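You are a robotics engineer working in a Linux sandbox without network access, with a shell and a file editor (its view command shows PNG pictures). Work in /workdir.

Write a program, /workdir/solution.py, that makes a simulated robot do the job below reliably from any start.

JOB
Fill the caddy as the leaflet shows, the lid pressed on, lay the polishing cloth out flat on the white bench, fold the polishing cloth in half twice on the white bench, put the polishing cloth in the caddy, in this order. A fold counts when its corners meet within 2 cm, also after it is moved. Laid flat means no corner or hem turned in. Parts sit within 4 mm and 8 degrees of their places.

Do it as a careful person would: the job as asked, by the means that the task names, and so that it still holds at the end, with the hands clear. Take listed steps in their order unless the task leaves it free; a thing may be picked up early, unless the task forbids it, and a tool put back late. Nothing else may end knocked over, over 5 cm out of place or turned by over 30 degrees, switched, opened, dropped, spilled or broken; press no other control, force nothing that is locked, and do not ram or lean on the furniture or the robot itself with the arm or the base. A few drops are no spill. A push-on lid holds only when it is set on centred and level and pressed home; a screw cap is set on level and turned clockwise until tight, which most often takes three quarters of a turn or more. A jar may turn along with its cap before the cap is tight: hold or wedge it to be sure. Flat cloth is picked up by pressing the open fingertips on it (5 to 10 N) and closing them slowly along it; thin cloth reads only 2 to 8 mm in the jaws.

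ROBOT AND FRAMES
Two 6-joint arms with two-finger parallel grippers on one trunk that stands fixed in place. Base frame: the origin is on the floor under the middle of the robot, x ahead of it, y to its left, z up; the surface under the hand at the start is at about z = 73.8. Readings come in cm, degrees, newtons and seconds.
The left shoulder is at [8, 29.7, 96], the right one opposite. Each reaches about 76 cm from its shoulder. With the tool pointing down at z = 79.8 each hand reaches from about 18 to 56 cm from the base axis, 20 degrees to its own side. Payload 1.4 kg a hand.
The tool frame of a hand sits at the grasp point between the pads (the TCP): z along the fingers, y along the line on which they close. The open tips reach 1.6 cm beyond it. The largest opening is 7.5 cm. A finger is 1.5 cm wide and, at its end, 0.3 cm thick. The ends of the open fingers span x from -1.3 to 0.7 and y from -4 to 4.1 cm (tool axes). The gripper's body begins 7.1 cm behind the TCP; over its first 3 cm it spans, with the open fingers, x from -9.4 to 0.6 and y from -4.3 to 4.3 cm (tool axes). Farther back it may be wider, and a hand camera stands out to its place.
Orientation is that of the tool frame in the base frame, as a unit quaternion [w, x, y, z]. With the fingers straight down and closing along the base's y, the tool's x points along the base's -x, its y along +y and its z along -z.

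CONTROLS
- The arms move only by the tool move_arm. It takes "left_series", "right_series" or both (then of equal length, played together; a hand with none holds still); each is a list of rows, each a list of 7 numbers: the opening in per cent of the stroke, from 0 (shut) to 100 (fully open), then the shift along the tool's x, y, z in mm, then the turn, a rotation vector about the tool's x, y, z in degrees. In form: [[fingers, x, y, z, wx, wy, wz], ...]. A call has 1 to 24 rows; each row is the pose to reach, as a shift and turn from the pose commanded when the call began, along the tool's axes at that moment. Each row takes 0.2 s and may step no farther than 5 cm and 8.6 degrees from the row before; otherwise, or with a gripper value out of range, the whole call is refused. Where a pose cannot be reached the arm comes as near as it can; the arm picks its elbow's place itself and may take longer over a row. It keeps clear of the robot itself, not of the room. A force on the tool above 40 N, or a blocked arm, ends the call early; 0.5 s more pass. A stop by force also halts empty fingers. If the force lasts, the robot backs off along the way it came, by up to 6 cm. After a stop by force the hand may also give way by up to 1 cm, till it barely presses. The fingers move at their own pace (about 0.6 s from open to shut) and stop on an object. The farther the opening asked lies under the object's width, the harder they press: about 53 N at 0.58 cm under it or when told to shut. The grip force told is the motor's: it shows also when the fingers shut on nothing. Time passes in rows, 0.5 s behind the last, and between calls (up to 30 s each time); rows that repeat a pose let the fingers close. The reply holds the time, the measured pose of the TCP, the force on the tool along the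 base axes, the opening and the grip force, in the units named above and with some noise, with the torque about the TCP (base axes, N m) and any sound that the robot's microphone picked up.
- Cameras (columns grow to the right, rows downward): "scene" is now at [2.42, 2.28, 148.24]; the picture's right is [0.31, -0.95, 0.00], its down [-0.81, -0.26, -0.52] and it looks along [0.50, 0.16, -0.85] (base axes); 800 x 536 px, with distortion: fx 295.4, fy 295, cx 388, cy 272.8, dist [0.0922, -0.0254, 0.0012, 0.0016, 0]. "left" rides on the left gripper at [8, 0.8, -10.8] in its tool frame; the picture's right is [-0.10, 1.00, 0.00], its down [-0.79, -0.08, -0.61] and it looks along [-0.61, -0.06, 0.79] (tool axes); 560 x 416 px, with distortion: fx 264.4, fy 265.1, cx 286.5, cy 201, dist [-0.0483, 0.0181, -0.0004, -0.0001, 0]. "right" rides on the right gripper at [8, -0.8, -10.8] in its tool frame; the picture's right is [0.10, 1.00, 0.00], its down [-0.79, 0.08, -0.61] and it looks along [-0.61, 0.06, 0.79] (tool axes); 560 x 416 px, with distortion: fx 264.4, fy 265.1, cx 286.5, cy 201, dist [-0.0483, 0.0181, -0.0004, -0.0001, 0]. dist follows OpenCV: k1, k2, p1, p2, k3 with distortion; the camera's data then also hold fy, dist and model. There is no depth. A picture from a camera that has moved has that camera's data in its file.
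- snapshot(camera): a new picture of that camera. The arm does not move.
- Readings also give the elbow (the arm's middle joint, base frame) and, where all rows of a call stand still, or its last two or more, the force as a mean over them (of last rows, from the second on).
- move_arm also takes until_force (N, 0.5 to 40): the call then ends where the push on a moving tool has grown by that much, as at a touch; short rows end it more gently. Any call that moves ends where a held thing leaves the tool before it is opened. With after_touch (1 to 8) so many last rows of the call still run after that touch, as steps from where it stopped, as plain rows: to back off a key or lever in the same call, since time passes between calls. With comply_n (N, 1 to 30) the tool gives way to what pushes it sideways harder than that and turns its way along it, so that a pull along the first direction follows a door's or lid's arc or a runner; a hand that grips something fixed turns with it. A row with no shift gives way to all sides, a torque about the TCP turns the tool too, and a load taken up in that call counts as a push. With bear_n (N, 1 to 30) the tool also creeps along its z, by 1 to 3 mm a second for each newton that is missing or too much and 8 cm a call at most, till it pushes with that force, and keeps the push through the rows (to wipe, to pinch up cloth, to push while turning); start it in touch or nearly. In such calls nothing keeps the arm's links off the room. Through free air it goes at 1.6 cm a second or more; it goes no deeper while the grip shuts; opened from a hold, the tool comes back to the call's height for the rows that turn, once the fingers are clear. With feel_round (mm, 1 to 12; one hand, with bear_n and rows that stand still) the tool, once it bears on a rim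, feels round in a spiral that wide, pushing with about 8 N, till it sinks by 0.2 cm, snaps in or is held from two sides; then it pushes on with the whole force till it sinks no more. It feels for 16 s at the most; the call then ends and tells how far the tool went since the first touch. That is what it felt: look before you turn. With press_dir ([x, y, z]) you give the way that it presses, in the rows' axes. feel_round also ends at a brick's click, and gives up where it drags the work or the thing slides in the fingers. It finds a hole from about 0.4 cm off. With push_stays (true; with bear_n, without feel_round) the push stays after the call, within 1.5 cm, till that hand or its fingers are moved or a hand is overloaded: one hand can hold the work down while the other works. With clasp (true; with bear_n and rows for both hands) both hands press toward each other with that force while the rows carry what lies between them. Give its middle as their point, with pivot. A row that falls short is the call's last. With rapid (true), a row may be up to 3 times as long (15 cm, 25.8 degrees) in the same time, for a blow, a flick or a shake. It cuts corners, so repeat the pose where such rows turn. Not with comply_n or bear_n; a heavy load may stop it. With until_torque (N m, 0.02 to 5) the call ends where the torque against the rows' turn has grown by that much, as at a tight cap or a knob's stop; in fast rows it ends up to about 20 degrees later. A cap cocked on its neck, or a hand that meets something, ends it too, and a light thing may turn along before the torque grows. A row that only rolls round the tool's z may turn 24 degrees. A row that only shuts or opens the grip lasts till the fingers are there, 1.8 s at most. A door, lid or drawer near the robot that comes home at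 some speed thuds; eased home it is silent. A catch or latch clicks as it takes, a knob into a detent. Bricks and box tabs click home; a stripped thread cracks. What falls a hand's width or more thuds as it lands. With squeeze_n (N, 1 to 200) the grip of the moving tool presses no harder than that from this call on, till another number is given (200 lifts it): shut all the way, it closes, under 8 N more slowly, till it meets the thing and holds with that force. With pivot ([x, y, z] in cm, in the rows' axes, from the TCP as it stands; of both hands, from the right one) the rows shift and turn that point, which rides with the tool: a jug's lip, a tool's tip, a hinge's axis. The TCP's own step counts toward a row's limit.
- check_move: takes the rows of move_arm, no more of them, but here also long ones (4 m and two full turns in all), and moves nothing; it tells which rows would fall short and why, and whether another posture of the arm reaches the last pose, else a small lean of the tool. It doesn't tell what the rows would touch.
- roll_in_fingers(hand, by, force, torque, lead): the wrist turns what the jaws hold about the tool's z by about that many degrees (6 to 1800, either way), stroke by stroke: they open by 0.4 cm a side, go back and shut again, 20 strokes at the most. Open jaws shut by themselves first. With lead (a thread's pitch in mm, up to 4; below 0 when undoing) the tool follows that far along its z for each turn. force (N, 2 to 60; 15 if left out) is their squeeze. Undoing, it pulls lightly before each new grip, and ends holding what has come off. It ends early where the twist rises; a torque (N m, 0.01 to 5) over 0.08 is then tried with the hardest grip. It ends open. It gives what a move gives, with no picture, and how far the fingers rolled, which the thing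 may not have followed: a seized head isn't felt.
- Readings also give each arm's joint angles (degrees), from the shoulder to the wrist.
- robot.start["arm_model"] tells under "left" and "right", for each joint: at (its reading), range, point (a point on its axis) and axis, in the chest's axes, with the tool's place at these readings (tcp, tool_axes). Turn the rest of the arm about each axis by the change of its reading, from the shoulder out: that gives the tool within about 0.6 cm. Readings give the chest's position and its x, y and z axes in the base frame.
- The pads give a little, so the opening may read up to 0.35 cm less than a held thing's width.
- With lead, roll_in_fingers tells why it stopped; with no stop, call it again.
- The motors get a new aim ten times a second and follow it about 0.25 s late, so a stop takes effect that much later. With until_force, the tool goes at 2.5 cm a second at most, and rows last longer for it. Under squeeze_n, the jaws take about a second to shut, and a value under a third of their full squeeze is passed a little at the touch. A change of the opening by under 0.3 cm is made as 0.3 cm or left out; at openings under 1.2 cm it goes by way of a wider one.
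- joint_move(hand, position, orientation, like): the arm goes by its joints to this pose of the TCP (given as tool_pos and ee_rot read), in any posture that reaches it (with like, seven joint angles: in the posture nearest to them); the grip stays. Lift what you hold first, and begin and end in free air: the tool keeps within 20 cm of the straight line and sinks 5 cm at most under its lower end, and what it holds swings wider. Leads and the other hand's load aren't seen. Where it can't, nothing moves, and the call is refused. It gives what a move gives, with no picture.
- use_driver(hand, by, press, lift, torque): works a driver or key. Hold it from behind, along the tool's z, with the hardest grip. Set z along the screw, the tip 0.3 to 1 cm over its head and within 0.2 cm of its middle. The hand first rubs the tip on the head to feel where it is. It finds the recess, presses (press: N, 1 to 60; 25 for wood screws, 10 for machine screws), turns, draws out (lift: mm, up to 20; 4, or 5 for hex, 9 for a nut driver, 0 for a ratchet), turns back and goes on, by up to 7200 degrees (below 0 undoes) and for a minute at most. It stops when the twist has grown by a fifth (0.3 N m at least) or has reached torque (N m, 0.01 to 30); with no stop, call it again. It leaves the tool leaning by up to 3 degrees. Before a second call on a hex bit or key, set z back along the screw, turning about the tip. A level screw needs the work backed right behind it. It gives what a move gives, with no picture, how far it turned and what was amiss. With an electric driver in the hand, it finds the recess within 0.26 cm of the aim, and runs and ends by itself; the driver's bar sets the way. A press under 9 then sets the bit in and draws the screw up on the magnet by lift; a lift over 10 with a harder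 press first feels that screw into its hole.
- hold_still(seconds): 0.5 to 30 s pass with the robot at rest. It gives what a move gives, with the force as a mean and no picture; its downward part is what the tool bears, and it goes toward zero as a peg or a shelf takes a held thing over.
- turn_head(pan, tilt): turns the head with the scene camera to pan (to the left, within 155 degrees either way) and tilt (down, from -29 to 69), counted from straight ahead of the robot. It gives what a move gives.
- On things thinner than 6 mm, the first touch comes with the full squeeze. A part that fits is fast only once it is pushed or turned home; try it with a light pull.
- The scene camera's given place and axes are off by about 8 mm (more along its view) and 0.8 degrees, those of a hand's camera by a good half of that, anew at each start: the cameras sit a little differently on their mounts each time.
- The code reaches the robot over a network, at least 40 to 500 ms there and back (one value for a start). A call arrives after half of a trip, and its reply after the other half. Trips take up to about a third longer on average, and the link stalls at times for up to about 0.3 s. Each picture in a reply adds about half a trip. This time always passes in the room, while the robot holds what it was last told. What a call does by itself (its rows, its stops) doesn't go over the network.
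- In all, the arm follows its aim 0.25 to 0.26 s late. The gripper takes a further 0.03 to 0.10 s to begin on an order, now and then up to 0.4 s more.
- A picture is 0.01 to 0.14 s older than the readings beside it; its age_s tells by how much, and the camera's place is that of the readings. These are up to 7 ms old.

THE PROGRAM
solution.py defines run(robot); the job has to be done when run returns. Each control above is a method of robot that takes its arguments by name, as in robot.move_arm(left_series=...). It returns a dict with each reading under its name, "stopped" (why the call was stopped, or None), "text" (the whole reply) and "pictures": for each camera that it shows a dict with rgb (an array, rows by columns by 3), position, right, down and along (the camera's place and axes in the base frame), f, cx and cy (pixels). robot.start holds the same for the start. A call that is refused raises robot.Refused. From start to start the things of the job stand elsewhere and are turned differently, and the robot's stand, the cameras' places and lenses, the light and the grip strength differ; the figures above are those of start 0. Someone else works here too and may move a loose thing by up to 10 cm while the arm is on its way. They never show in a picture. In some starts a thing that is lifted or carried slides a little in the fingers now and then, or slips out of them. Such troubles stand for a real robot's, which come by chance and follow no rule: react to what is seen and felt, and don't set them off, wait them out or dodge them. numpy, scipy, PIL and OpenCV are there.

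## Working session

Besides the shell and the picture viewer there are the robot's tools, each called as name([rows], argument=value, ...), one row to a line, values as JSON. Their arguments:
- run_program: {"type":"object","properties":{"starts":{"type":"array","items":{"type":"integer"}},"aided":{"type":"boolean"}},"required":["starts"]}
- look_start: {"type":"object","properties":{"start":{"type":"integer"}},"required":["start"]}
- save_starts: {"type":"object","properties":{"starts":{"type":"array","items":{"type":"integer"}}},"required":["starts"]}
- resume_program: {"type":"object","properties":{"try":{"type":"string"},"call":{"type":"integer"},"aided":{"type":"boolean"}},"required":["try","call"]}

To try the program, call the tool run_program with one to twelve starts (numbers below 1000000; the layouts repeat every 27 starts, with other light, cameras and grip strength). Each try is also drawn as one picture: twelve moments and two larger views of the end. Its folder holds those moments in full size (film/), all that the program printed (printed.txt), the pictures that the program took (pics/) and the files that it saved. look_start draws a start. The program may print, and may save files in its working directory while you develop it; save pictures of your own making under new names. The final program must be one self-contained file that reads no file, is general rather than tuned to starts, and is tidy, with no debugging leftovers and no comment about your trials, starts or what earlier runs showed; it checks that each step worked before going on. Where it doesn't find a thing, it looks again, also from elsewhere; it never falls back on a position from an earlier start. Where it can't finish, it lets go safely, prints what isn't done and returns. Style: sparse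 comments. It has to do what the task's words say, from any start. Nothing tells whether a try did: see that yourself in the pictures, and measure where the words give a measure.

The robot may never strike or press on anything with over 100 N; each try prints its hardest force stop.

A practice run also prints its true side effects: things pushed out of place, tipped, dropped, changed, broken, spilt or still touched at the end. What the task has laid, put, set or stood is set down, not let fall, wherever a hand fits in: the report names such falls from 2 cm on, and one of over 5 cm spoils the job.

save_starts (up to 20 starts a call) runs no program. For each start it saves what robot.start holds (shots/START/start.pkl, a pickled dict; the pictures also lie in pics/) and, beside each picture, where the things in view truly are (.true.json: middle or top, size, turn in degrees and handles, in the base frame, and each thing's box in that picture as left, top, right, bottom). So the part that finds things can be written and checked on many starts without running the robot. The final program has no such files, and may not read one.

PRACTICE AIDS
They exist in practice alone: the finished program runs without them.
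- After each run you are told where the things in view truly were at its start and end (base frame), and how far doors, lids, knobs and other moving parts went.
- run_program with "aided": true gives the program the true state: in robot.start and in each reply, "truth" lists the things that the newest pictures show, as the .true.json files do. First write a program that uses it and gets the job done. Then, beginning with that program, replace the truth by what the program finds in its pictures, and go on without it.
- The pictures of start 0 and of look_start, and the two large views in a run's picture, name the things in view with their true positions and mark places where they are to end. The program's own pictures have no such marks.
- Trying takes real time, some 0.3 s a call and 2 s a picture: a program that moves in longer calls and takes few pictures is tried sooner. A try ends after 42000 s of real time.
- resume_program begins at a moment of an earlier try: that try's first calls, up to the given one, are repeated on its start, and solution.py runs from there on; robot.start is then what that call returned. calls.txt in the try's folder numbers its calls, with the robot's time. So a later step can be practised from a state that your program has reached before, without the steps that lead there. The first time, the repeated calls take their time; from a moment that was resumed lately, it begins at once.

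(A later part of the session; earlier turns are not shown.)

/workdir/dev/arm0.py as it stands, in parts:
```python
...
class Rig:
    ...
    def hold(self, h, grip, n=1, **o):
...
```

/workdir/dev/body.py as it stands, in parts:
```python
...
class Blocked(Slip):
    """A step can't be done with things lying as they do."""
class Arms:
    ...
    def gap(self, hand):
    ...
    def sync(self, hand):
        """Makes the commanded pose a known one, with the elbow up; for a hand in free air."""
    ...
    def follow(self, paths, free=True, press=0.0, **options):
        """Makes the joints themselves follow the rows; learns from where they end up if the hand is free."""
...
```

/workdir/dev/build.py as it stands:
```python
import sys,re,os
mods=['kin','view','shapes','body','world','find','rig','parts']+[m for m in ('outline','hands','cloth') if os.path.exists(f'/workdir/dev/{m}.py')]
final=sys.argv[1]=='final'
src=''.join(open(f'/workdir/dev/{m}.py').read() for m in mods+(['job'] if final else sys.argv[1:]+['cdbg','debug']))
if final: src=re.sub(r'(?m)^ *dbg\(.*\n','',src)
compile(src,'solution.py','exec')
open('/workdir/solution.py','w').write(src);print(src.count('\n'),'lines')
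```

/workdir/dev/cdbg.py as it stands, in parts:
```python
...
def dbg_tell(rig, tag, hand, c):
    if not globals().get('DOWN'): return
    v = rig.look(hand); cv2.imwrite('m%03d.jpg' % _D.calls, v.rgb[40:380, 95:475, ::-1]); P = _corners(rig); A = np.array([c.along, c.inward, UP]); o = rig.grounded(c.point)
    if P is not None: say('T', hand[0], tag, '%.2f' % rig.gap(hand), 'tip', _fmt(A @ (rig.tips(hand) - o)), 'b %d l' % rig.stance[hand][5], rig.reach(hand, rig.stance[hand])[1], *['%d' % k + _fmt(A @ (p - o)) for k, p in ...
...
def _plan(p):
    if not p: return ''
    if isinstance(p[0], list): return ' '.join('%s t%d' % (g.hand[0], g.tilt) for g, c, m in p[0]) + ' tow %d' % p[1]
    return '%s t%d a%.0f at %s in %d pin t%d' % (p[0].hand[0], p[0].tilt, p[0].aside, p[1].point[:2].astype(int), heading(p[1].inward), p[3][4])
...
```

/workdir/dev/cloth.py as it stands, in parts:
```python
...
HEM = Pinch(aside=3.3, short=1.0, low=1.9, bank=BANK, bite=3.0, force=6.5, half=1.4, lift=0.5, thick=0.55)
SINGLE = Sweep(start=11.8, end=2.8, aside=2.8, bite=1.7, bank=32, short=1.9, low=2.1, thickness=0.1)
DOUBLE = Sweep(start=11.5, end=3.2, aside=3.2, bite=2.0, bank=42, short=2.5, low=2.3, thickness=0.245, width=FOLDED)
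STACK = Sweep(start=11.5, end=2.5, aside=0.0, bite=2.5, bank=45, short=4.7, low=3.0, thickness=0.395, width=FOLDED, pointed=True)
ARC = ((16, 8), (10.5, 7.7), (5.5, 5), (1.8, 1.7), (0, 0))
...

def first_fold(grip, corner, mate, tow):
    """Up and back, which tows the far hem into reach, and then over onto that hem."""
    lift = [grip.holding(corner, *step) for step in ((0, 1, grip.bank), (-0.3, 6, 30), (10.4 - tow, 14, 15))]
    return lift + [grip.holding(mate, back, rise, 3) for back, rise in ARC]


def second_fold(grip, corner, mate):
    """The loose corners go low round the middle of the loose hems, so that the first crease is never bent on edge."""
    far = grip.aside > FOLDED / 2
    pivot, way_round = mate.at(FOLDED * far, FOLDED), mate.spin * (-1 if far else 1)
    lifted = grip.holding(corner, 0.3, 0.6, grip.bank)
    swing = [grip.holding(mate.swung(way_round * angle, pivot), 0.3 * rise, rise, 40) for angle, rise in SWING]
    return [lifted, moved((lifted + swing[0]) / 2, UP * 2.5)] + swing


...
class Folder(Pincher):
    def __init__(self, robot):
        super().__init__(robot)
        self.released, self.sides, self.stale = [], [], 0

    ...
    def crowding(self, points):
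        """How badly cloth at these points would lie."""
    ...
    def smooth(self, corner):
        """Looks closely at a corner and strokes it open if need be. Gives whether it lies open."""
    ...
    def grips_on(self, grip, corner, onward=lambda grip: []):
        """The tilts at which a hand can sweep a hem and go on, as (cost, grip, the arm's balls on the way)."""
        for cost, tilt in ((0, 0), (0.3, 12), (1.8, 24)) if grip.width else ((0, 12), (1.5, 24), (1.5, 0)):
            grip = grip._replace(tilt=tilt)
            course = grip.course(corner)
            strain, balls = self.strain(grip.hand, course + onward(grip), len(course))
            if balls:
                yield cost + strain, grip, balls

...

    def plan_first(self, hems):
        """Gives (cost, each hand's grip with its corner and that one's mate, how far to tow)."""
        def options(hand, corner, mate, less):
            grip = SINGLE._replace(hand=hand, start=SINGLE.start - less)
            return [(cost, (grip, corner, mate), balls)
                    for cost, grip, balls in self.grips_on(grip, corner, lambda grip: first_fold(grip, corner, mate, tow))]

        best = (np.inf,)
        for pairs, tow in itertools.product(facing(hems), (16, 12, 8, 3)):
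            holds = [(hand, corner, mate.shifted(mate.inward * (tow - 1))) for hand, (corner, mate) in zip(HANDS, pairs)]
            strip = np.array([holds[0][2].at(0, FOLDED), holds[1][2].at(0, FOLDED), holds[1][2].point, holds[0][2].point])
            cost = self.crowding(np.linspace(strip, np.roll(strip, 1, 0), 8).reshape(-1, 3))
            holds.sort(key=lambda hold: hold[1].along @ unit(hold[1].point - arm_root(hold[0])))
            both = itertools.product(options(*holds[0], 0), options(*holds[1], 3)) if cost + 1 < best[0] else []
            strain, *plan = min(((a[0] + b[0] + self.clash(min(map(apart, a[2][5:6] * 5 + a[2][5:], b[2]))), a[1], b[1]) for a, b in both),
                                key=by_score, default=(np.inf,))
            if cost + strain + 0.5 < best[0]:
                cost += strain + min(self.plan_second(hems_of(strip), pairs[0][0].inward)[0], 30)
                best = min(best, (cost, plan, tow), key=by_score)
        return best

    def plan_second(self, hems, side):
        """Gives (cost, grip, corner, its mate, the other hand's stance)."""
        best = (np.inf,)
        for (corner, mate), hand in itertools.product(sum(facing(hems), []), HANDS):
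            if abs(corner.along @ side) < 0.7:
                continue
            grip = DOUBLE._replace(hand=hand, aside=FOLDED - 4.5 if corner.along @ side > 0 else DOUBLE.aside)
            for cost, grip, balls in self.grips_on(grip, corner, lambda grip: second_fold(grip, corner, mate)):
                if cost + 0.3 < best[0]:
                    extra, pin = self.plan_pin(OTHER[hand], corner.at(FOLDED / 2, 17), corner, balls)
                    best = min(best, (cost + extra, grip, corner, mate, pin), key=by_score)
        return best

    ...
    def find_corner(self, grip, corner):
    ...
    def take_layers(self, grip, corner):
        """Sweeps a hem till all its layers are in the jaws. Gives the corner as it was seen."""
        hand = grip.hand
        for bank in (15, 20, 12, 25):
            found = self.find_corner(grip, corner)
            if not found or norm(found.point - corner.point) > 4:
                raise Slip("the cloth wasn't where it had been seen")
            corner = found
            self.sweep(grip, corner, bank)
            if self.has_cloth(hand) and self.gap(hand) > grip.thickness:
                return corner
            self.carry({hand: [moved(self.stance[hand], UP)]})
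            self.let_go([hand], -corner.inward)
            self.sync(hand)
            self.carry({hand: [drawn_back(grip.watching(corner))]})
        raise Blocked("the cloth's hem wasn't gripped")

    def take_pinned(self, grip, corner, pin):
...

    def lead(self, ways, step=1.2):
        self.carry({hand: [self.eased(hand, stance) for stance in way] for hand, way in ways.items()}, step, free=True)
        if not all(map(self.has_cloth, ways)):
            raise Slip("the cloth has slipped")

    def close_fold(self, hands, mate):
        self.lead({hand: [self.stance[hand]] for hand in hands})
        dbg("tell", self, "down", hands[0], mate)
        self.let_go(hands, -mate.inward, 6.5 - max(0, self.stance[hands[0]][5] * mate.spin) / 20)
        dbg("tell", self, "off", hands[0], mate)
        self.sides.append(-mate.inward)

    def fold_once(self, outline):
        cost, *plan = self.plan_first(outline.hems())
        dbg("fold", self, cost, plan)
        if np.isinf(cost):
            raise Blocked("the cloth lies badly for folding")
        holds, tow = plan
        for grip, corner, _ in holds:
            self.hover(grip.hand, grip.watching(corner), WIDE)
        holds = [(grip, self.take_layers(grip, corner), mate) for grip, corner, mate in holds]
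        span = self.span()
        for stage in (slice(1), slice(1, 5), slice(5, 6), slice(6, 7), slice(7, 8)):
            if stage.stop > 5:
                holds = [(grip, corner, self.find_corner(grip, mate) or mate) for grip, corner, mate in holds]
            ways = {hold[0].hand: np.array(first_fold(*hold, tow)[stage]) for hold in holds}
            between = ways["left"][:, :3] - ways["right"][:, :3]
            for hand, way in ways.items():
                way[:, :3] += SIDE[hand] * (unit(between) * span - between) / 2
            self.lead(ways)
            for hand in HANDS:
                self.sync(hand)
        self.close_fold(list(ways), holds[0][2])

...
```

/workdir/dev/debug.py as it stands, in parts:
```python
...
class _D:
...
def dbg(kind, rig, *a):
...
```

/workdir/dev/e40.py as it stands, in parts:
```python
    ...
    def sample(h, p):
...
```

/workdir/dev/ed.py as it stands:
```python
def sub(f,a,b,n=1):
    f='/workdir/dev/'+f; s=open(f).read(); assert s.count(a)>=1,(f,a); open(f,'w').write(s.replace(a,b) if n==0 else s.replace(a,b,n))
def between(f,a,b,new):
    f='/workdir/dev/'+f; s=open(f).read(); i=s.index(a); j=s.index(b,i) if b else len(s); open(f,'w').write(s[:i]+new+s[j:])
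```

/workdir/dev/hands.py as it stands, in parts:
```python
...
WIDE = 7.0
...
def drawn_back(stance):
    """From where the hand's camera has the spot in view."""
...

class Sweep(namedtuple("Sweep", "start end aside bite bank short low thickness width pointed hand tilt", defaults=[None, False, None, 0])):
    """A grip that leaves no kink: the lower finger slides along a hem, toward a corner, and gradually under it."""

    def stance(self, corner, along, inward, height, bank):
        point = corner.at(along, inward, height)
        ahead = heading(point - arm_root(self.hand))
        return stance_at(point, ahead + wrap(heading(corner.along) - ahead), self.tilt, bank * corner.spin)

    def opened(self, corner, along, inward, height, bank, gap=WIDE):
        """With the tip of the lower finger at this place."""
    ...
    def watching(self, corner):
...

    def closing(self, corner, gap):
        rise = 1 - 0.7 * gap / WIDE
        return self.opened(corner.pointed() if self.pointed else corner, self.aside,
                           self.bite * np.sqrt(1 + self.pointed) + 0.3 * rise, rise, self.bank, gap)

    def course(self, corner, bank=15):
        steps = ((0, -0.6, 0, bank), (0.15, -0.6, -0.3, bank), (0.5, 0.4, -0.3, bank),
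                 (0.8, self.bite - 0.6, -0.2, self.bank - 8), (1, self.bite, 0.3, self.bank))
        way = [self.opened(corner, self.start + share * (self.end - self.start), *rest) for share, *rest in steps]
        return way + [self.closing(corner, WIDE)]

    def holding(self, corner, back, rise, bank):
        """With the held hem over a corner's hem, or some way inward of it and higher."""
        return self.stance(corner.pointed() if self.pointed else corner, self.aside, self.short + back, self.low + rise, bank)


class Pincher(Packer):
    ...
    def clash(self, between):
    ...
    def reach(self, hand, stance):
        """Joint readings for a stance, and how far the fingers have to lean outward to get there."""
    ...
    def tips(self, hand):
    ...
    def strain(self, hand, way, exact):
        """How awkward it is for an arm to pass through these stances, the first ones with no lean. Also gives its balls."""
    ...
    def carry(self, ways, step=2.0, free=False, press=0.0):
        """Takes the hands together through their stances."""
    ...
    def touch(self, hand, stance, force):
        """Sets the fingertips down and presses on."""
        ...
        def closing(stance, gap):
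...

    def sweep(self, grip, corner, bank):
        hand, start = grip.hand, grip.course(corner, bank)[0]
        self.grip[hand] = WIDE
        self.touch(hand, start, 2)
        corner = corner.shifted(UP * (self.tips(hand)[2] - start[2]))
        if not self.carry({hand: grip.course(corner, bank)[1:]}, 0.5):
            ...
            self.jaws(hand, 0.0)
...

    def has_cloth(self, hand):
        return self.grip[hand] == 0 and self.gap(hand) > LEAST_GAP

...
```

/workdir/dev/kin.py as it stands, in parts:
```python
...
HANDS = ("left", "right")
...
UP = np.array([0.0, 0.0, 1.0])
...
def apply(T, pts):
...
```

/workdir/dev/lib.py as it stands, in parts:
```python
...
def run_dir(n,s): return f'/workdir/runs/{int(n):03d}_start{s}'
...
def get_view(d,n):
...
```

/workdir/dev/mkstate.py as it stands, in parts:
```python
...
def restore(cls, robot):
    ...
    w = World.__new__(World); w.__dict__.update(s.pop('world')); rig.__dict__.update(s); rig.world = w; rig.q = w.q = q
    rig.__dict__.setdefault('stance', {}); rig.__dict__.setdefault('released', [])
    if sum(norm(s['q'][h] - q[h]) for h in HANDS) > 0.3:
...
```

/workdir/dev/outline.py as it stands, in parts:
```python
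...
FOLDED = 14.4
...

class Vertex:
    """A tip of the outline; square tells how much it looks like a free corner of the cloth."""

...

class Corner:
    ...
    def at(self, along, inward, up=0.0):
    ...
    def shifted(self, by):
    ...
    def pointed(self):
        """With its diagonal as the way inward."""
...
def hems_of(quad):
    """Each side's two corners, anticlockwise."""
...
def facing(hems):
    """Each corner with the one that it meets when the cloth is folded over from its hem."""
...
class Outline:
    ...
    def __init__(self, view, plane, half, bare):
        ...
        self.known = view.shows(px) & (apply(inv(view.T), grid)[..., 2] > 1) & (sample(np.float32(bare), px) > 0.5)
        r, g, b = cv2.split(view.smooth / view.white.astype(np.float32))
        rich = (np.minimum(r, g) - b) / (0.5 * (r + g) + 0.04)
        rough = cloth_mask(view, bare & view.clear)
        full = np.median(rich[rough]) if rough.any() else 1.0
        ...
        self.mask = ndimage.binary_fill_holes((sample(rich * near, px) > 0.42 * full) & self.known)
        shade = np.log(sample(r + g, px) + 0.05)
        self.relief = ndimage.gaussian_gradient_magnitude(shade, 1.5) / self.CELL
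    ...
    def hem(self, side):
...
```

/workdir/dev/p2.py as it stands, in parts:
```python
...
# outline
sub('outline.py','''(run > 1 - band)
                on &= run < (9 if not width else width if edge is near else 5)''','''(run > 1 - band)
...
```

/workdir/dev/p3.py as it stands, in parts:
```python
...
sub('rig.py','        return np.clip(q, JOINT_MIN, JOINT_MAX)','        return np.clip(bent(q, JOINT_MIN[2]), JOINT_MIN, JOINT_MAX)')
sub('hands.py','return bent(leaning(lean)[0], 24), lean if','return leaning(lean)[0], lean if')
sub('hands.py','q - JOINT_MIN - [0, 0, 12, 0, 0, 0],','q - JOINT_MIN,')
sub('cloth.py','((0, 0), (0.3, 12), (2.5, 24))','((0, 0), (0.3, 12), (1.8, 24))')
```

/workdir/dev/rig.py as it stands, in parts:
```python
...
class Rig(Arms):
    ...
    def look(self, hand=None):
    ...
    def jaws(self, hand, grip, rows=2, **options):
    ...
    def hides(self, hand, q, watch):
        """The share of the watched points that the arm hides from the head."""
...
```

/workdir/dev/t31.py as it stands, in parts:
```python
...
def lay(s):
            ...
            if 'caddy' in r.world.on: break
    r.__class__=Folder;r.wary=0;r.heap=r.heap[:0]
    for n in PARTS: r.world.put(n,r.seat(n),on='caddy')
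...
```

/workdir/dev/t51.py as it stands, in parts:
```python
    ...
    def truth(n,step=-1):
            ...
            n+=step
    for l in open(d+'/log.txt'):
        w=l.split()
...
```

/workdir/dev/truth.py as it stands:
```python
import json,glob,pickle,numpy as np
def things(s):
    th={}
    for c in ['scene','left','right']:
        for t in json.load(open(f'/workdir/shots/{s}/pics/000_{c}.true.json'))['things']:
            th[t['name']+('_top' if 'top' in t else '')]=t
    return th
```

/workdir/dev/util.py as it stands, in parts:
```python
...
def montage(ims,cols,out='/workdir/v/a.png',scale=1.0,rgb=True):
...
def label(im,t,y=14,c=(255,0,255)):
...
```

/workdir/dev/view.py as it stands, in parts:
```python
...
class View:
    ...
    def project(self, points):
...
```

View /workdir/v/a.png

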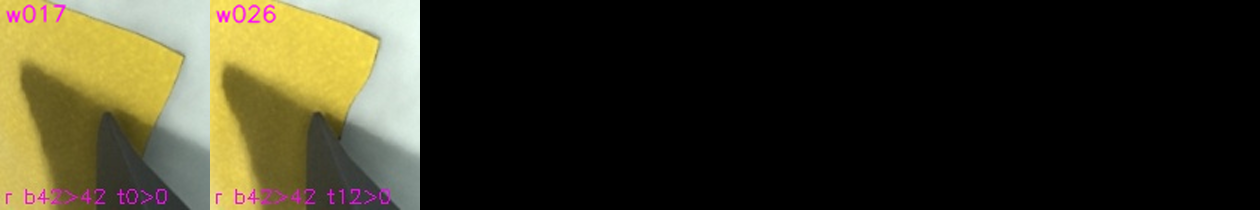

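```bash
cd /workdir/dev && grep -n -A12 "^def cloth_mask" find.py world.py view.py | cut -d- -f3- | head -16; cat > t52.py <<'E'
from lib import *
ims=[]
for s in '135 136 139 140 142 143 145 147 149'.split():
    d=run_dir(116,s);L=[l.split() for l in open(d+'/log.txt')]
    for i,w in enumerate(L):
        if len(w)>4 and w[2]=='T' and w[4]=='under' and w[w.index('b')+1].lstrip('-')=='32':
            g=[x for x in L[i:] if x[2]=='sweep'][0][5]
            if float(g)<.1 and (s,w[0]) not in (('143','458'),('149','788'),('135','314')): continue
            v=get_view(d,int(w[0]));T=v.info['tools'][v.hand];sg=-np.sign(T[2,1])
            P=apply(T,np.array([[0.5,sg*3.5,1.55-z] for z in (0,1,2,3)]));u=v.project(P);c=u[0].astype(int)
            im=cv2.resize(v.rgb[c[1]-60:c[1]+70,c[0]-55:c[0]+55],None,fx=2,fy=2)
            for p in u: cv2.circle(im,tuple(((p-c+[55,60])*2).astype(int).tolist()),2,(255,0,0),-1)
            ims.append(label(im,'%s %s %s'%(s,v.hand[0],g)))
montage(ims,8,scale=.8)
E
python t52.py
```

```text
find.py:163:def cloth_mask(view, bare=True):
    """The larger yellow patches."""
    mask = np.uint8((cv2.blur(colour_maps(view)["cloth"], (3, 3)) > 0.5) & bare)
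    _, labels, stats, _ = cv2.connectedComponentsWithStats(mask)
    areas = np.r_[0, stats[1:, cv2.CC_STAT_AREA]]
    return (areas > max(40, 0.03 * areas.max()))[labels]


def heap_points(view, bench, bare):
    """Points in the crumpled cloth, to keep clear of."""
    grid = plane_grid(bench @ pose(p=UP * 2), BENCH_HALF, 1.5).reshape(-1, 3)
    mask = ndimage.binary_erosion(cloth_mask(view, bare), iterations=3)
    return grid[sample(np.float32(mask), view.project(grid)) > 0.5]Traceback (most recent call last):
  File "/workdir/dev/t52.py", line 7, in <module>
    g=[x for x in L[i:] if x[2]=='sweep'][0][5]
                           ~^^^
IndexError: list index out of range
```

View /workdir/v/a.png

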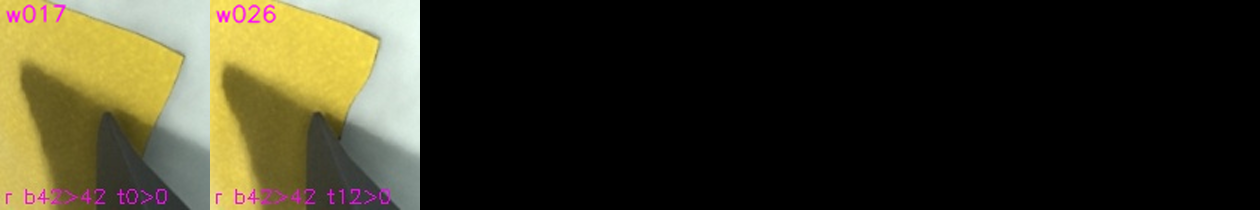

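```bash
cd /workdir/dev && sed -i "s/if x\[2\]=='sweep'/if x[2:3]==['sweep']/" t52.py && python t52.py
```

```text
(no output)
```

View /workdir/v/a.png

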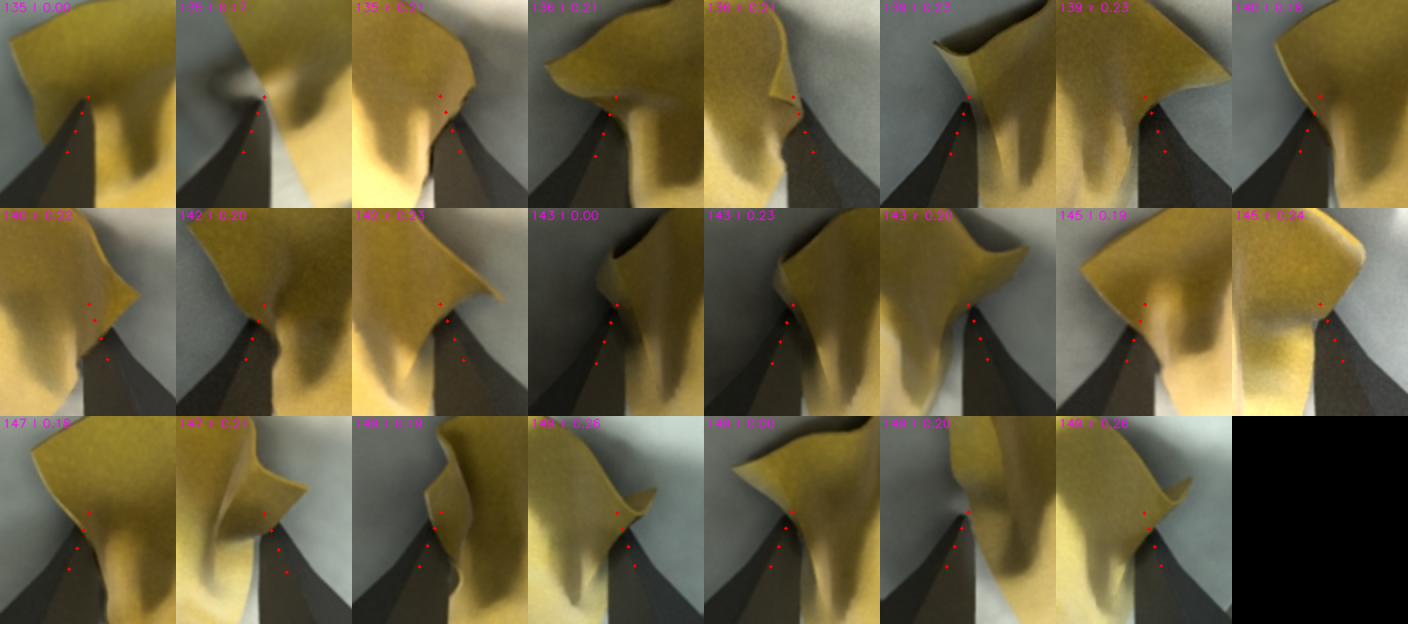

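```bash
cd /workdir/dev && cat > t52.py <<'E'
from lib import *
ims=[]
for s in '136 139 140 143 145 141'.split():
    d=run_dir(116,s);L=[l.split() for l in open(d+'/log.txt')];prev=None
    for i,w in enumerate(L):
        if len(w)>4 and w[2]=='lack':
            if w[3]!='None' and (float(w[3])>=.9 or prev==w[-1]) and len(ims)<24:
                v=get_view(d,int(w[0]));P=np.array(v.truth['polishing cloth']['own_corners'])[int(w[-1])];c=v.project(P).astype(int)
                im=cv2.resize(np.pad(v.rgb,((99,99),(99,99),(0,0)))[c[1]+44:c[1]+154,c[0]+44:c[0]+154],None,fx=2,fy=2)
                ims.append(label(im,'%s:%s %s'%(s,w[0],w[3])))
            prev=w[-1]
montage(ims,8,scale=.8)
E
python t52.py
```

```text
(no output)
```

View /workdir/v/a.png

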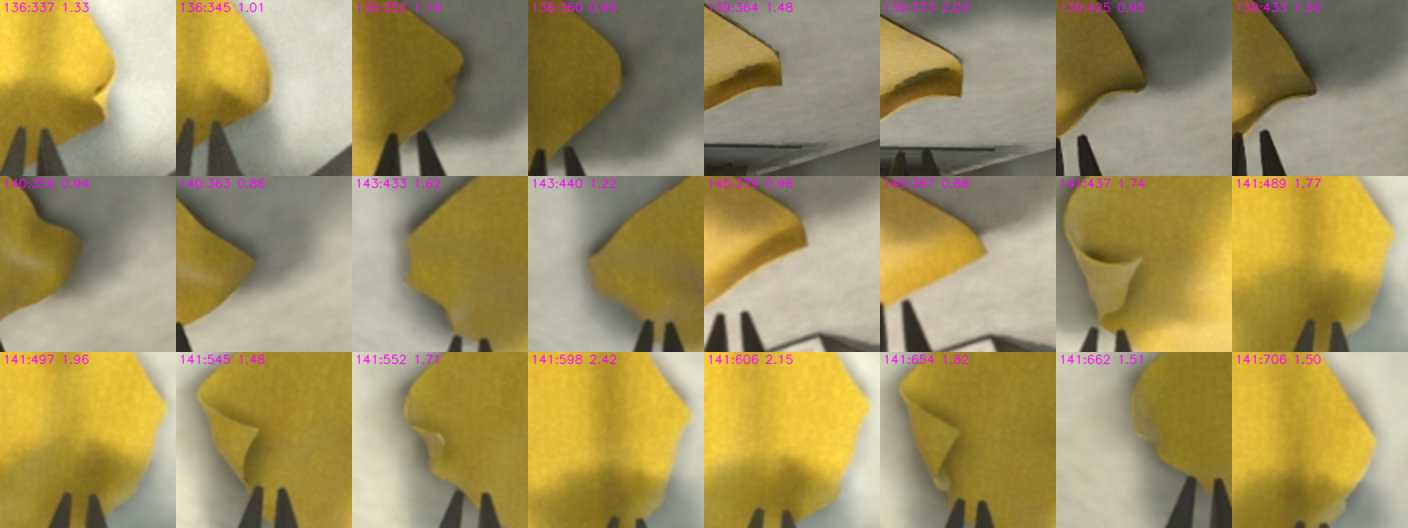

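```bash
cd /workdir/dev && cat > t52.py <<'E'
from lib import *
for s in '135 136 138 139 140 141 142 143 145 147 149'.split():
    d=run_dir(116,s);L=[l.split() for l in open(d+'/log.txt')];out=[]
    for i,w in enumerate(L):
        if len(w)>4 and w[2]=='T' and w[4]=='under':
            g=[x for x in L[i:] if x[2:3]==['sweep']]
            if not g: continue
            v=get_view(d,int(w[0]));T=v.info['tools'][v.hand];sg=-np.sign(T[2,1]);run=np.arange(0,3.5,.1)
            r,gr,b=cv2.split(v.smooth/v.white.astype(np.float32));rich=(np.minimum(r,gr)-b)/(0.5*(r+gr)+0.04)
            y=sample(rich,v.project(apply(T,np.c_[0.6+0*run,sg*(3.55+0.08*run),1.55-run])))
            out.append('%s%s %s:%.1f'%(v.hand[0],w[w.index('b')+1].lstrip('-'),g[0][5][1:],.1*(y>.3).sum()))
    print(s,' | '.join(out))
E
python t52.py
```

```text
135 l32 .00:0.4 | l32 .00:0.4 | l32 .00:0.5 | l32 .17:0.0 | r32 .21:1.3 | l42 .28:1.3 | r45 .42:3.4
136 l32 .21:1.1 | r32 .21:0.0 | l42 .29:1.6 | r45 .53:2.7
138 l32 .00:0.8 | l32 .00:0.7 | l32 .00:1.0 | l32 .00:0.9 | l32 .00:1.8
139 l32 .23:0.0 | r32 .23:0.8 | l42 .27:1.2 | r45 .44:1.5
140 l32 .18:1.2 | r32 .22:1.8 | l42 .29:1.3 | r45 .54:2.3
141 l32 .00:0.6 | l32 .00:0.6 | l32 .22:0.7
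142 l32 .20:1.3 | r32 .00:0.3 | r32 .23:0.5 | l42 .29:1.3 | r45 .43:3.4
143 l32 .00:0.0 | l32 .23:0.1 | r32 .20:0.0 | l42 .26:1.4 | r45 .52:2.2
145 l32 .19:1.6 | r32 .24:0.7 | l42 .29:1.8 | r45 .55:3.1
147 l32 .18:1.2 | r32 .00:0.4 | r32 .21:0.8 | l42 .28:1.9 | r45 .51:3.2
149 l32 .00:0.6 | l32 .00:0.5 | l32 .00:0.5 | l32 .00:0.6 | l32 .19:0.8 | r32 .00:1.1 | r32 .26:1.1 | l42 .20:1.1 | l42 .20:1.2 | l42 .20:1.3 | l42 .20:1.3 | l32 .00:0.0 | l32 .00:0.5 | l32 .00:0.6 | l32 .00:0.6 | l32 .00:0.4 | l32 .02:0.1 | l32 .00:0.0 | l32 .20:0.0 | r32 .00:1.1 | r32 .26:1.0 | l42 .19:0.8
```

```bash
cd /workdir/dev && python - <<'E'
from ed import *
sub('outline.py','''        r, g, b = cv2.split(view.smooth / view.white.astype(np.float32))
        rich = (np.minimum(r, g) - b) / (0.5 * (r + g) + 0.04)
        rough''','''        rich = yellowness(view)
        rough''')
sub('outline.py','sample(r + g, px)','sample(np.float32(view.smooth[..., :2] / view.white[..., :2]).sum(2), px)')
sub('outline.py','''class Vertex:''','''def yellowness(view):
    r, g, b = cv2.split(view.smooth / view.white.astype(np.float32))
    return (np.minimum(r, g) - b) / (0.5 * (r + g) + 0.04)


class Vertex:''')
between('hands.py','    def course(self, corner, bank=15):','        way = [self.opened','''    def course(self, corner, bank=15):
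        steps = ((0, -0.5, 0, bank), (0.12, -0.5, -0.2, bank), (0.42, 0.4, -0.2, bank),
                 (0.75, self.bite - 0.6, -0.2, self.bank - 3), (1, self.bite, 0.2, self.bank))
''')
between('hands.py','    def sweep(self, grip, corner, bank):','    def has_cloth','''    def climbed(self, hand):
        """How much of the lower finger's end the cloth hides."""
        view, tool, run = self.look(hand), self.tool(hand), np.arange(0, 3.5, 0.1)
        pad = np.c_[0.6 + 0 * run, -np.sign(tool[2, 1]) * (WIDE / 2 + 0.05 + 0.08 * run), 1.55 - run]
        return 0.1 * np.sum(sample(yellowness(view), view.project(apply(tool, pad))) > 0.3)

    def sweep(self, grip, corner, bank, press, least):
        hand, start = grip.hand, grip.course(corner, bank)[0]
        self.grip[hand] = WIDE
        self.touch(hand, start, 2)
        corner = corner.shifted(UP * (self.tips(hand)[2] - start[2]))
        course = grip.course(corner, bank)
        if self.carry({hand: course[1:4]}, 0.5, press=press) or self.carry({hand: course[4:5]}, 0.5, press=press / 3):
            return
        self.carry({hand: course[5:]}, 0.5)
        climbed = self.climbed(hand)
        dbg("tell", self, "under", hand, corner)
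        if climbed >= least:
            self.follow({hand: [(self.reach(hand, grip.closing(corner, gap))[0], gap) for gap in np.linspace(WIDE, 1, 13)]}, False)
            self.stance[hand] = grip.closing(corner, 0)
            self.follow({hand: [(self.reach(hand, self.stance[hand])[0], 0.0)] * 3}, False, squeeze_n=8)
            self.jaws(hand, 0.0)
        dbg("sweep", self, hand, bank, self.gap(hand), float(climbed))

''')
f='cloth.py'
sub(f,'''        for bank in (15, 20, 12, 25):
''','''        for bank, press, least in ((15, 1.5, 0.9), (9, 2.5, 0.7), (20, 1.5, 0.4), (12, 2, 0)):
''')
sub(f,'self.sweep(grip, corner, bank)','self.sweep(grip, corner, bank, press, least)')
sub(f,'bite=1.7, bank=32, short=1.9, low=2.1','bite=1.8, bank=36, short=1.5, low=2.1')
between(f,'def first_fold','def second_fold','''def first_fold(grip, corner, mate, tow):
    """Up and back, which tows the far hem into reach, and then over onto that hem."""
    lift = [grip.holding(corner, *step) for step in ((1.2, 5, 22), (10.4 - tow, 14, 15))]
    return lift + [grip.holding(mate, back, rise, 3) for back, rise in ARC]


''')
between(f,'    def plan_first','    def plan_second','''    def plan_hem(self, holds, onward):
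        """How the hands take a hem by its corners, one after the other. Gives (cost, the holds with their grips, the pin)."""
        def options(grip, hand, corner, *more):
            return [(cost, (grip, corner, *more), balls)
                    for cost, grip, balls in self.grips_on(grip._replace(hand=hand), corner, lambda grip: onward(grip, corner, *more))]

        def pins(hand, corner, *_):
            for tilt in (12, 24, 36):
                stance = SINGLE._replace(hand=hand, tilt=tilt).stance(corner, 2, 6, 0, 0)
                cost, balls = self.strain(hand, [stance], 1)
                if balls:
                    yield cost + tilt / 100, stance, balls[0]

        best = (np.inf,)
        for first, second in (holds, holds[::-1]):
            firsts = options(SINGLE, *first)
            seconds = firsts and options(RAISED, *second)
            pinned = seconds and list(pins(*second))
            for a, b, pin in itertools.product(firsts, seconds, pinned):
                cost = a[0] + b[0] + pin[0] + 3 * (first[0] in self.fumbled)
                if cost < best[0]:
                    cost += self.clash(min(map(apart, a[2][:6] + a[2][6:7] * 6 + a[2][6:], [pin[2]] * 6 + b[2])))
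                    best = min(best, (cost, [a[1], b[1]], pin[1]), key=by_score)
        return best

    def plan_first(self, hems):
        """Gives (cost, each hand's grip with its corner and that one's mate, the pin, how far to tow)."""
        best = (np.inf,)
        for pairs, tow in itertools.product(facing(hems), (16, 12, 8, 3)):
            holds = [(hand, corner, mate.shifted(mate.inward * (tow - 1))) for hand, (corner, mate) in zip(HANDS, pairs)]
            strip = np.array([holds[0][2].at(0, FOLDED), holds[1][2].at(0, FOLDED), holds[1][2].point, holds[0][2].point])
            cost = self.crowding(np.linspace(strip, np.roll(strip, 1, 0), 8).reshape(-1, 3))
            strain, *plan = self.plan_hem(holds, lambda *hold: first_fold(*hold, tow)) if cost + 1 < best[0] else [np.inf]
            if cost + strain + 0.5 < best[0]:
                cost += strain + min(self.plan_second(hems_of(strip), pairs[0][0].inward)[0], 30)
                best = min(best, (cost, *plan, tow), key=by_score)
        return best

''')
sub(f,'''        for cost, tilt in ((0, 0), (0.3, 12), (1.8, 24)) if grip.width else ((0, 12), (1.5, 24), (1.5, 0)):
''','''        for cost, tilt in zip(grip.dislike, (0, 12, 24)):
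''')
sub('hands.py','low thickness width','low thickness dislike width')
sub(f,'thickness=0.1)','''thickness=0.1, dislike=(0.8, 0, 2.5))
RAISED = SINGLE._replace(start=9.5, dislike=(0.3, 0, 0.7))''')
sub(f,'thickness=0.245,','thickness=0.245, dislike=(0.3, 0, 1.8),')
sub(f,'STACK = Sweep(start=11.5, end=2.5, aside=0.0, bite=2.5, bank=45, short=4.7, low=3.0, thickness=0.395, width=FOLDED, pointed=True)','STACK = DOUBLE._replace(end=2.5, aside=0.0, bite=2.5, bank=45, short=4.7, low=3.0, thickness=0.395, pointed=True)')
sub(f,'self.released, self.sides, self.stale = [], [], 0','self.released, self.sides, self.fumbled, self.stale = [], [], [], 0')
between(f,'        holds, tow = plan\n','            ways = {hold[0].hand: np.array','''        holds, pin, tow = plan
        holds = self.take_both(holds, pin)
        span = self.span()
        for stage in (slice(1), slice(1, 4), slice(4, 5), slice(5, 6), slice(6, 7)):
            if stage.stop > 4:
                holds = [(grip, corner, self.find_corner(grip, mate) or mate) for grip, corner, mate in holds]
''')
sub(f,'''    def lead(self, ways''','''    def take_both(self, holds, pin):
        """The first hand takes its corner and lifts it, which raises the hem for the second."""
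        first, second = map(list, holds)
        first[1] = self.take_pinned(*first[:2], pin)
        self.lead({first[0].hand: [first[0].holding(first[1], 0, 1, first[0].bank), first[0].holding(first[1], 1.2, 5, 22)]})
        for hand in HANDS:
            self.sync(hand)
        self.carry({second[0].hand: [drawn_back(second[0].watching(second[1]))]}, free=True)
        second[1] = self.take_layers(*second[:2])
        return first, second

    def lead(self, ways''')
sub(f,'''        raise Blocked("the cloth's hem wasn't gripped")''','''        self.fumbled = [hand]
        raise Blocked("the cloth's hem wasn't gripped")''')
sub('cdbg.py',"' tow %d' % p[1]","' pin t%d tow %d' % (p[1][4], p[2])")
sub('cdbg.py',"    v = rig.look(hand); cv2","    v = _D.view if tag == 'under' else rig.look(hand); cv2")
sub('mkstate.py',"rig.__dict__.setdefault('released', [])","rig.__dict__.setdefault('released', []); rig.__dict__.setdefault('fumbled', []); rig.__dict__.setdefault('wary', 0)")
sub('t31.py',"r.wary=0;","r.wary=0;r.fumbled=[];")
sub(f,'''        dbg("tell", self, "down", hands[0], mate)
''','''        dbg("tell", self, "down", hands[0], mate); dbg("tell", self, "down", hands[-1], mate) if len(hands) > 1 else 0
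''')
E
grep -n "white =" *.py | grep -v "^t[0-9]\|lib" | head -3; (python t31.py 0 14 > /tmp/a.txt &  python t31.py 13 3; wait; cat /tmp/a.txt)
```

```text
find.py:20:    white = np.percentile(sample(bright, px)[view.shows(px)], 75)
rig.py:13:        self.white = {}
rig.py:71:        view.white = sum_ / total
13 10.5 [45 20] 0 17s  F1 2.9 l t12 r t24 pin t36 tow 12 |F2 1.1 l t12 a10 at [35 35] in -90 pin t35 |inf shove 2.6 l -57 [-4  0] |stow 2.2 r t24 a0 at [36  2] in 122 pin t46 23s
3 4.6 [49 12] -16 21s  F1 1.6 l t12 r t24 pin t36 tow 16 |F2 0.4 l t12 a10 at [39 30] in -106 pin t24 |inf shove 2.6 l -71 [0 0] |stow 1.8 r t12 a0 at [32  0] in 92 pin t46 36s
0 17.9 [44 26] -1 11s  F1 5.0 l t12 r t24 pin t36 tow 12 |F2 0.2 l t12 a10 at [34 41] in -91 pin t46 |inf shove 3.1 l -53 [-4 -4] |stow 2.2 r t24 a0 at [35  5] in 125 pin t46 17s
14 4.7 [48 12] -14 13s  F1 1.9 l t12 r t24 pin t36 tow 16 |F2 0.8 l t12 a10 at [38 30] in -104 pin t24 |inf shove 1.4 l -76 [4 0] |stow 0.3 r t12 a0 at [36  0] in 89 pin t46 20s
```

```bash
cd /workdir/dev && python mkstate.py 116:136:s335 116:149:s291 116:138:s288 116:141:s432 70:62:s237 102:62:s53 104:62:s39 && python build.py state c7; cat lg
```

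```text
3078 lines
#!/bin/bash
# lg run start from to [exclude]
d=$(ls -d /workdir/runs/$(printf %03d $1)_start$2* | head -1)
awk -v a=$3 -v b=$4 '$1+0>=a&&$1+0<=b' $d/log.txt | grep -v "${5:-zzzz}" | cut -c1-${6:-130} | tr -s ' '
```

resume_program(try="116_start149", call=291, aided=true)

```text
start 149: the program ran to its end; ended at 831 s after 138 calls; force stops 0; side effects: none; picture: runs/120_start149/film.png
truly, at the start (base frame, cm): caddy middle [50.2, -36.1, 76.1], turned -97.0 degrees; beeswax tin middle [51.2, 0.6, 76.8], turned 15.0 degrees; round wax brush middle [64.7, -13.8, 80.1], turned -127.0 degrees; small oil flask middle [34.9, -18.2, 78.7], turned 148.0 degrees; cork block middle [42.6, -12.4, 77.0], turned 74.0 degrees; tin lid middle [37.1, 2.1, 75.1], turned -96.0 degrees; polishing cloth middle [47.1, 21.7, 76.9], its own corners [[51.0, 19.1, 74.7], [58.5, 24.7, 77.2], [47.0, 27.3, 74.7], [37.0, 15.6, 74.7]], 21% lying open; white bench top [63.0, -1.7, 74.6], turned -94.0 degrees; caddy top [46.2, -35.6, 75.2], turned -97.0 degrees; brush stand middle [55.2, -14.1, 75.8], turned -94.0 degrees
truly, at the end (base frame, cm): caddy middle [50.2, -36.1, 76.1], turned -97.0 degrees; beeswax tin middle [61.7, -30.2, 77.4], turned -23.0 degrees; round wax brush middle [61.1, -35.4, 80.7], turned -159.0 degrees; small oil flask middle [60.7, -39.8, 79.3], turned 10.0 degrees; cork block middle [59.9, -45.2, 77.6], turned 83.0 degrees; tin lid middle [61.7, -30.2, 79.3], turned -144.0 degrees; polishing cloth middle [47.1, -33.9, 75.6], its own corners [[40.2, -40.6, 76.6], [39.3, -39.8, 75.8], [38.9, -39.7, 75.6], [38.2, -38.9, 75.4]], 27% lying open; white bench top [63.0, -1.7, 74.6], turned -94.0 degrees; caddy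 top [46.2, -35.6, 75.2], turned -97.0 degrees
a99 F50 G26 G26 MEET [1.4 1.1] all 2.9 xy 2.6 real 801s
```

```bash
cd /workdir/dev; grep -vE "follow|touch|obs|route|STAGE" /workdir/runs/120_*/log.txt | cut -d' ' -f1,3- | cut -c1-170
```

```text
3 CLOTH 0 area 0.99 flaw 0.50 [-0.7 -0.3  0.1 -0.2] 0.70 0.30 open 0.97 [0.7 0.1 0.2 1.8] 
3 FOLD 2.77 l t12 r t24 pin t36 tow 16
11   corner [-0.2 -0.3] seen-true [-0.3 -0.3 -0. ]
18 T l under 6.97 tip [2.7 5.3 3.0] b 36 l 0 1[0.5 1.5 2.7] 
21 sweep left 15 0.19 1.70
25   corner [ 2.8 -1.8] seen-true [ 1.  -0.7 -0.1]
32 T r under 7.04 tip [2.8 4.6 2.6] b -36 l 0 2[-1.4 1.3 1.2] 
35 sweep right 15 0.20 1.80
38   corner [0.2 0.1] seen-true [-0.4  0.7 -0.6]
39   corner [0.2 1.6] seen-true [-0.4 -0.3 -1.7]
41   corner [-0.   0.3] seen-true [-0.4  0.9 -0.6]
42   corner [-0.1  0.1] seen-true [-0.4 -0.2 -1.7]
44   corner [0.1 0.1] seen-true [-0.3  1.1 -0.6]
45   corner [0.1 0.1] seen-true [-0.3  0.  -1.7]
48 T l down 0.19 tip [3.2 2.0 1.9] b -3 l 0 0[0.3 -1.1 0.7] 1[0.8 1.4 3.2] 
49 T r down 0.20 tip [25.7 2.1 2.2] b 3 l 0 0[0.3 -1.1 0.7] 1[0.8 1.4 3.2] 
52 T l off 6.38 tip [3.3 -0.1 8.8] b 0 l 0 0[0.2 -1.0 0.1] 1[0.5 -0.5 0.7] MEET [0.9 0.5] all 28.8 xy 28.8
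56 CLOTH 1 area 0.50 flaw 0.65 [ 0.4 -0.9  0.3  0.2] 0.60 0.30 open 0.50 [0.1 0.7 1.4 1.2] MEET [0.9 0.5] all 28.8 xy 28.8
56 FOLD 1.18 l t12 a10 at [40 29] in -108 pin t24
59   corner [ 0.2 -0. ] seen-true [-14.1  -0.4  -1.1]
66   corner [-0.3 -0.1] seen-true [-14.5  -0.5  -0.6]
74 T l under 6.99 tip [10.0 4.4 2.8] b -42 l 0 0[15.3 0.8 0.3] 1[14.6 1.2 1.3] 
77 sweep left 15 0.27 1.00
80 T l lift 0.27 tip [9.6 2.4 2.7] b -42 l 0 0[14.5 0.8 2.7] 1[13.8 1.5 4.0] 
85 T l down 0.27 tip [10.0 2.4 2.9] b 32 l 0 0[15.1 2.1 3.8] 1[14.0 1.2 3.8] 2[14.2 -0.6 1.0] 3[14.2 -0.0 0.9] 
88 T l off 4.86 tip [9.8 0.7 9.2] b 0 l 0 0[14.9 1.0 2.1] 1[14.1 -0.4 0.6] 2[14.2 -0.6 0.3] 3[14.4 -0.1 0.2] MEET [2.2 0.6] all 2.5 xy 1.8
90 CLOTH 2 area 0.26 flaw 0.65 [0.8 0.6 0.8 0.3] 0.70 0.20 open 0.27 [2.1 0.6 0.3 0.2] MEET [2.2 0.6] all 2.5 xy 1.8
90 FOLD inf 
90   lay 1.71 l [13 42]>[13 42] roll 37>-37 tilt 0 bank 0 lean 0
100 CLOTH 2 area 0.26 flaw 0.63 [0.8 0.6 0.5 0.5] 0.60 0.10 open 0.27 [2.  0.6 0.3 0.3] MEET [2.  0.4] all 2.4 xy 1.7
100 FOLD 0.88 r t0 a0 at [34 -1] in 92 pin t46
108   corner [-0.4  0.4] seen-true [-0.3 -0.1 -0.2]
116 T r under 6.95 tip [4.4 4.3 2.7] b 45 l 0 0[1.7 0.6 3.6] 1[0.6 1.0 2.6] 2[0.2 0.9 2.4] 3[-0.4 1.1 0.9] 
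119 sweep right 15 0.48 2.40
122 T r lift 0.46 tip [3.2 3.1 3.2] b 45 l 0 0[2.5 0.1 5.7] 1[1.7 1.1 5.3] 2[1.4 1.3 5.4] 3[0.3 2.2 4.4] 
126 T r lift 0.46 tip [7.1 6.8 29.0] b 20 l 0 0[7.1 5.3 31.6] 1[6.2 6.1 31.4] 2[5.8 6.4 31.5] 3[4.5 6.2 30.3] 
127   track None caddy 0.12 [32.75 10.17 74.99] False
133 T r down 0.46 tip [3.2 3.5 3.0] b 45 l 0 0[2.8 2.4 5.6] 1[2.0 3.3 5.4] 2[1.7 3.4 5.3] 3[0.6 4.1 4.1] 
136 T r off 3.96 tip [2.3 2.0 9.9] b 0 l 0 0[1.8 1.5 2.0] 1[0.8 2.2 1.2] 2[0.4 2.3 1.0] 3[-0.4 3.0 0.8] MEET [1.4 1.1] all 2.9 xy 2.6
138 END MEET [1.4 1.1] all 2.9 xy 2.6
```

```bash
cd /workdir/dev && grep -n "^JOINT_M" kin.py; python - <<'E'
from ed import *
between('hands.py','    def closing(self, corner, gap):','    def holding','''    def closing(self, corner, gap):
        rise = 1 + 0.4 * gap / WIDE
        return self.opened(corner.pointed() if self.pointed else corner, self.aside,
                           self.bite * np.sqrt(1 + self.pointed) + 0.3 * rise, rise, self.bank, gap)

    def course(self, corner, bank=15):
        steps = ((0, -0.5, 0, bank), (0.1, -0.4, -0.2, bank), (0.36, 0.45, -0.2, bank), (0.55, 1.0, -0.2, 32),
                 (0.58, 1.1, 1.6, self.bank), (1, self.bite + 1.1, 1.4, self.bank))
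        way = [self.opened(corner, self.start + share * (self.end - self.start), *rest) for share, *rest in steps]
        return way + [self.closing(corner, WIDE)]

''')
between('hands.py','        if self.carry({hand: course[1:4]}','        climbed = self','''        if self.carry({hand: course[1:4]}, 0.5, press=press):
            return
        dbg("tell", self, "in", hand, corner)
        self.carry({hand: course[4:5]}, 0.5)
        dbg("tell", self, "up", hand, corner)
        self.carry({hand: course[5:6]}, 0.5)
        dbg("tell", self, "deep", hand, corner)
        self.carry({hand: course[6:]}, 0.5)
''')
sub('cloth.py','a[2][:6] + a[2][6:7] * 6 + a[2][6:], [pin[2]] * 6 + b[2]','a[2][:7] + a[2][7:8] * 7 + a[2][7:], [pin[2]] * 7 + b[2]')
sub('cloth.py','''; dbg("tell", self, "down", hands[-1], mate) if len(hands) > 1 else 0''','')
E
python mkstate.py 116:136:s335 116:149:s291 116:138:s288 116:141:s432 120:149:s56 120:149:s100 && python build.py state c7; sed -n '347,348p' /workdir/runs/120_start149/calls.txt | cut -c1-100; grep "STAGE s56" /workdir/runs/120_start149/log.txt
```

```text
107:JOINT_MIN = np.array([-145.0, -52, 27, -87, -86, -116])
108:JOINT_MAX = np.array([145.0, 116, 172, 87, 86, 116])
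3083 lines
347 630.7 s snapshot
348 635.4 s move_arm
56 630s STAGE s56
```

resume_program(try="120_start149", call=347, aided=true)

```text
start 149: the program ran to its end; ended at 1163 s after 300 calls; force stops 0; side effects: wk cloth is still touched; picture: runs/121_start149/film.png
truly, at the start (base frame, cm): caddy middle [50.2, -36.1, 76.1], turned -97.0 degrees; beeswax tin middle [51.2, 0.6, 76.8], turned 15.0 degrees; round wax brush middle [64.7, -13.8, 80.1], turned -127.0 degrees; small oil flask middle [34.9, -18.2, 78.7], turned 148.0 degrees; cork block middle [42.6, -12.4, 77.0], turned 74.0 degrees; tin lid middle [37.1, 2.1, 75.1], turned -96.0 degrees; polishing cloth middle [47.1, 21.7, 76.9], its own corners [[51.0, 19.1, 74.7], [58.5, 24.7, 77.2], [47.0, 27.3, 74.7], [37.0, 15.6, 74.7]], 21% lying open; white bench top [63.0, -1.7, 74.6], turned -94.0 degrees; caddy top [46.2, -35.6, 75.2], turned -97.0 degrees; brush stand middle [55.2, -14.1, 75.8], turned -94.0 degrees
truly, at the end (base frame, cm): caddy middle [50.2, -36.1, 76.1], turned -97.0 degrees; beeswax tin middle [61.7, -30.2, 77.4], turned -23.0 degrees; round wax brush middle [61.1, -35.4, 80.7], turned -159.0 degrees; small oil flask middle [60.7, -39.8, 79.3], turned 10.0 degrees; cork block middle [59.9, -45.2, 77.6], turned 83.0 degrees; tin lid middle [61.7, -30.2, 79.3], turned -144.0 degrees; polishing cloth middle [42.2, 12.9, 74.9], its own corners [[51.9, 26.1, 75.2], [48.8, 26.4, 74.9], [46.3, -2.6, 76.1], [46.2, -2.0, 75.8]], 49% lying open; white bench top [63.0, -1.7, 74.6], turned -94.0 degrees; caddy top [46.2, -35.6, 75.2], turned -97.0 degrees; leaflet middle [82.5, -2.6, 87.9], turned -95.0 degrees
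KeyError: 'time'
F50 87:the cloth's hem wasn't gripped F50 177:the cloth's hem wasn't gripped F50 273:the cloth's hem wasn't gripped F50 real 1501s
```

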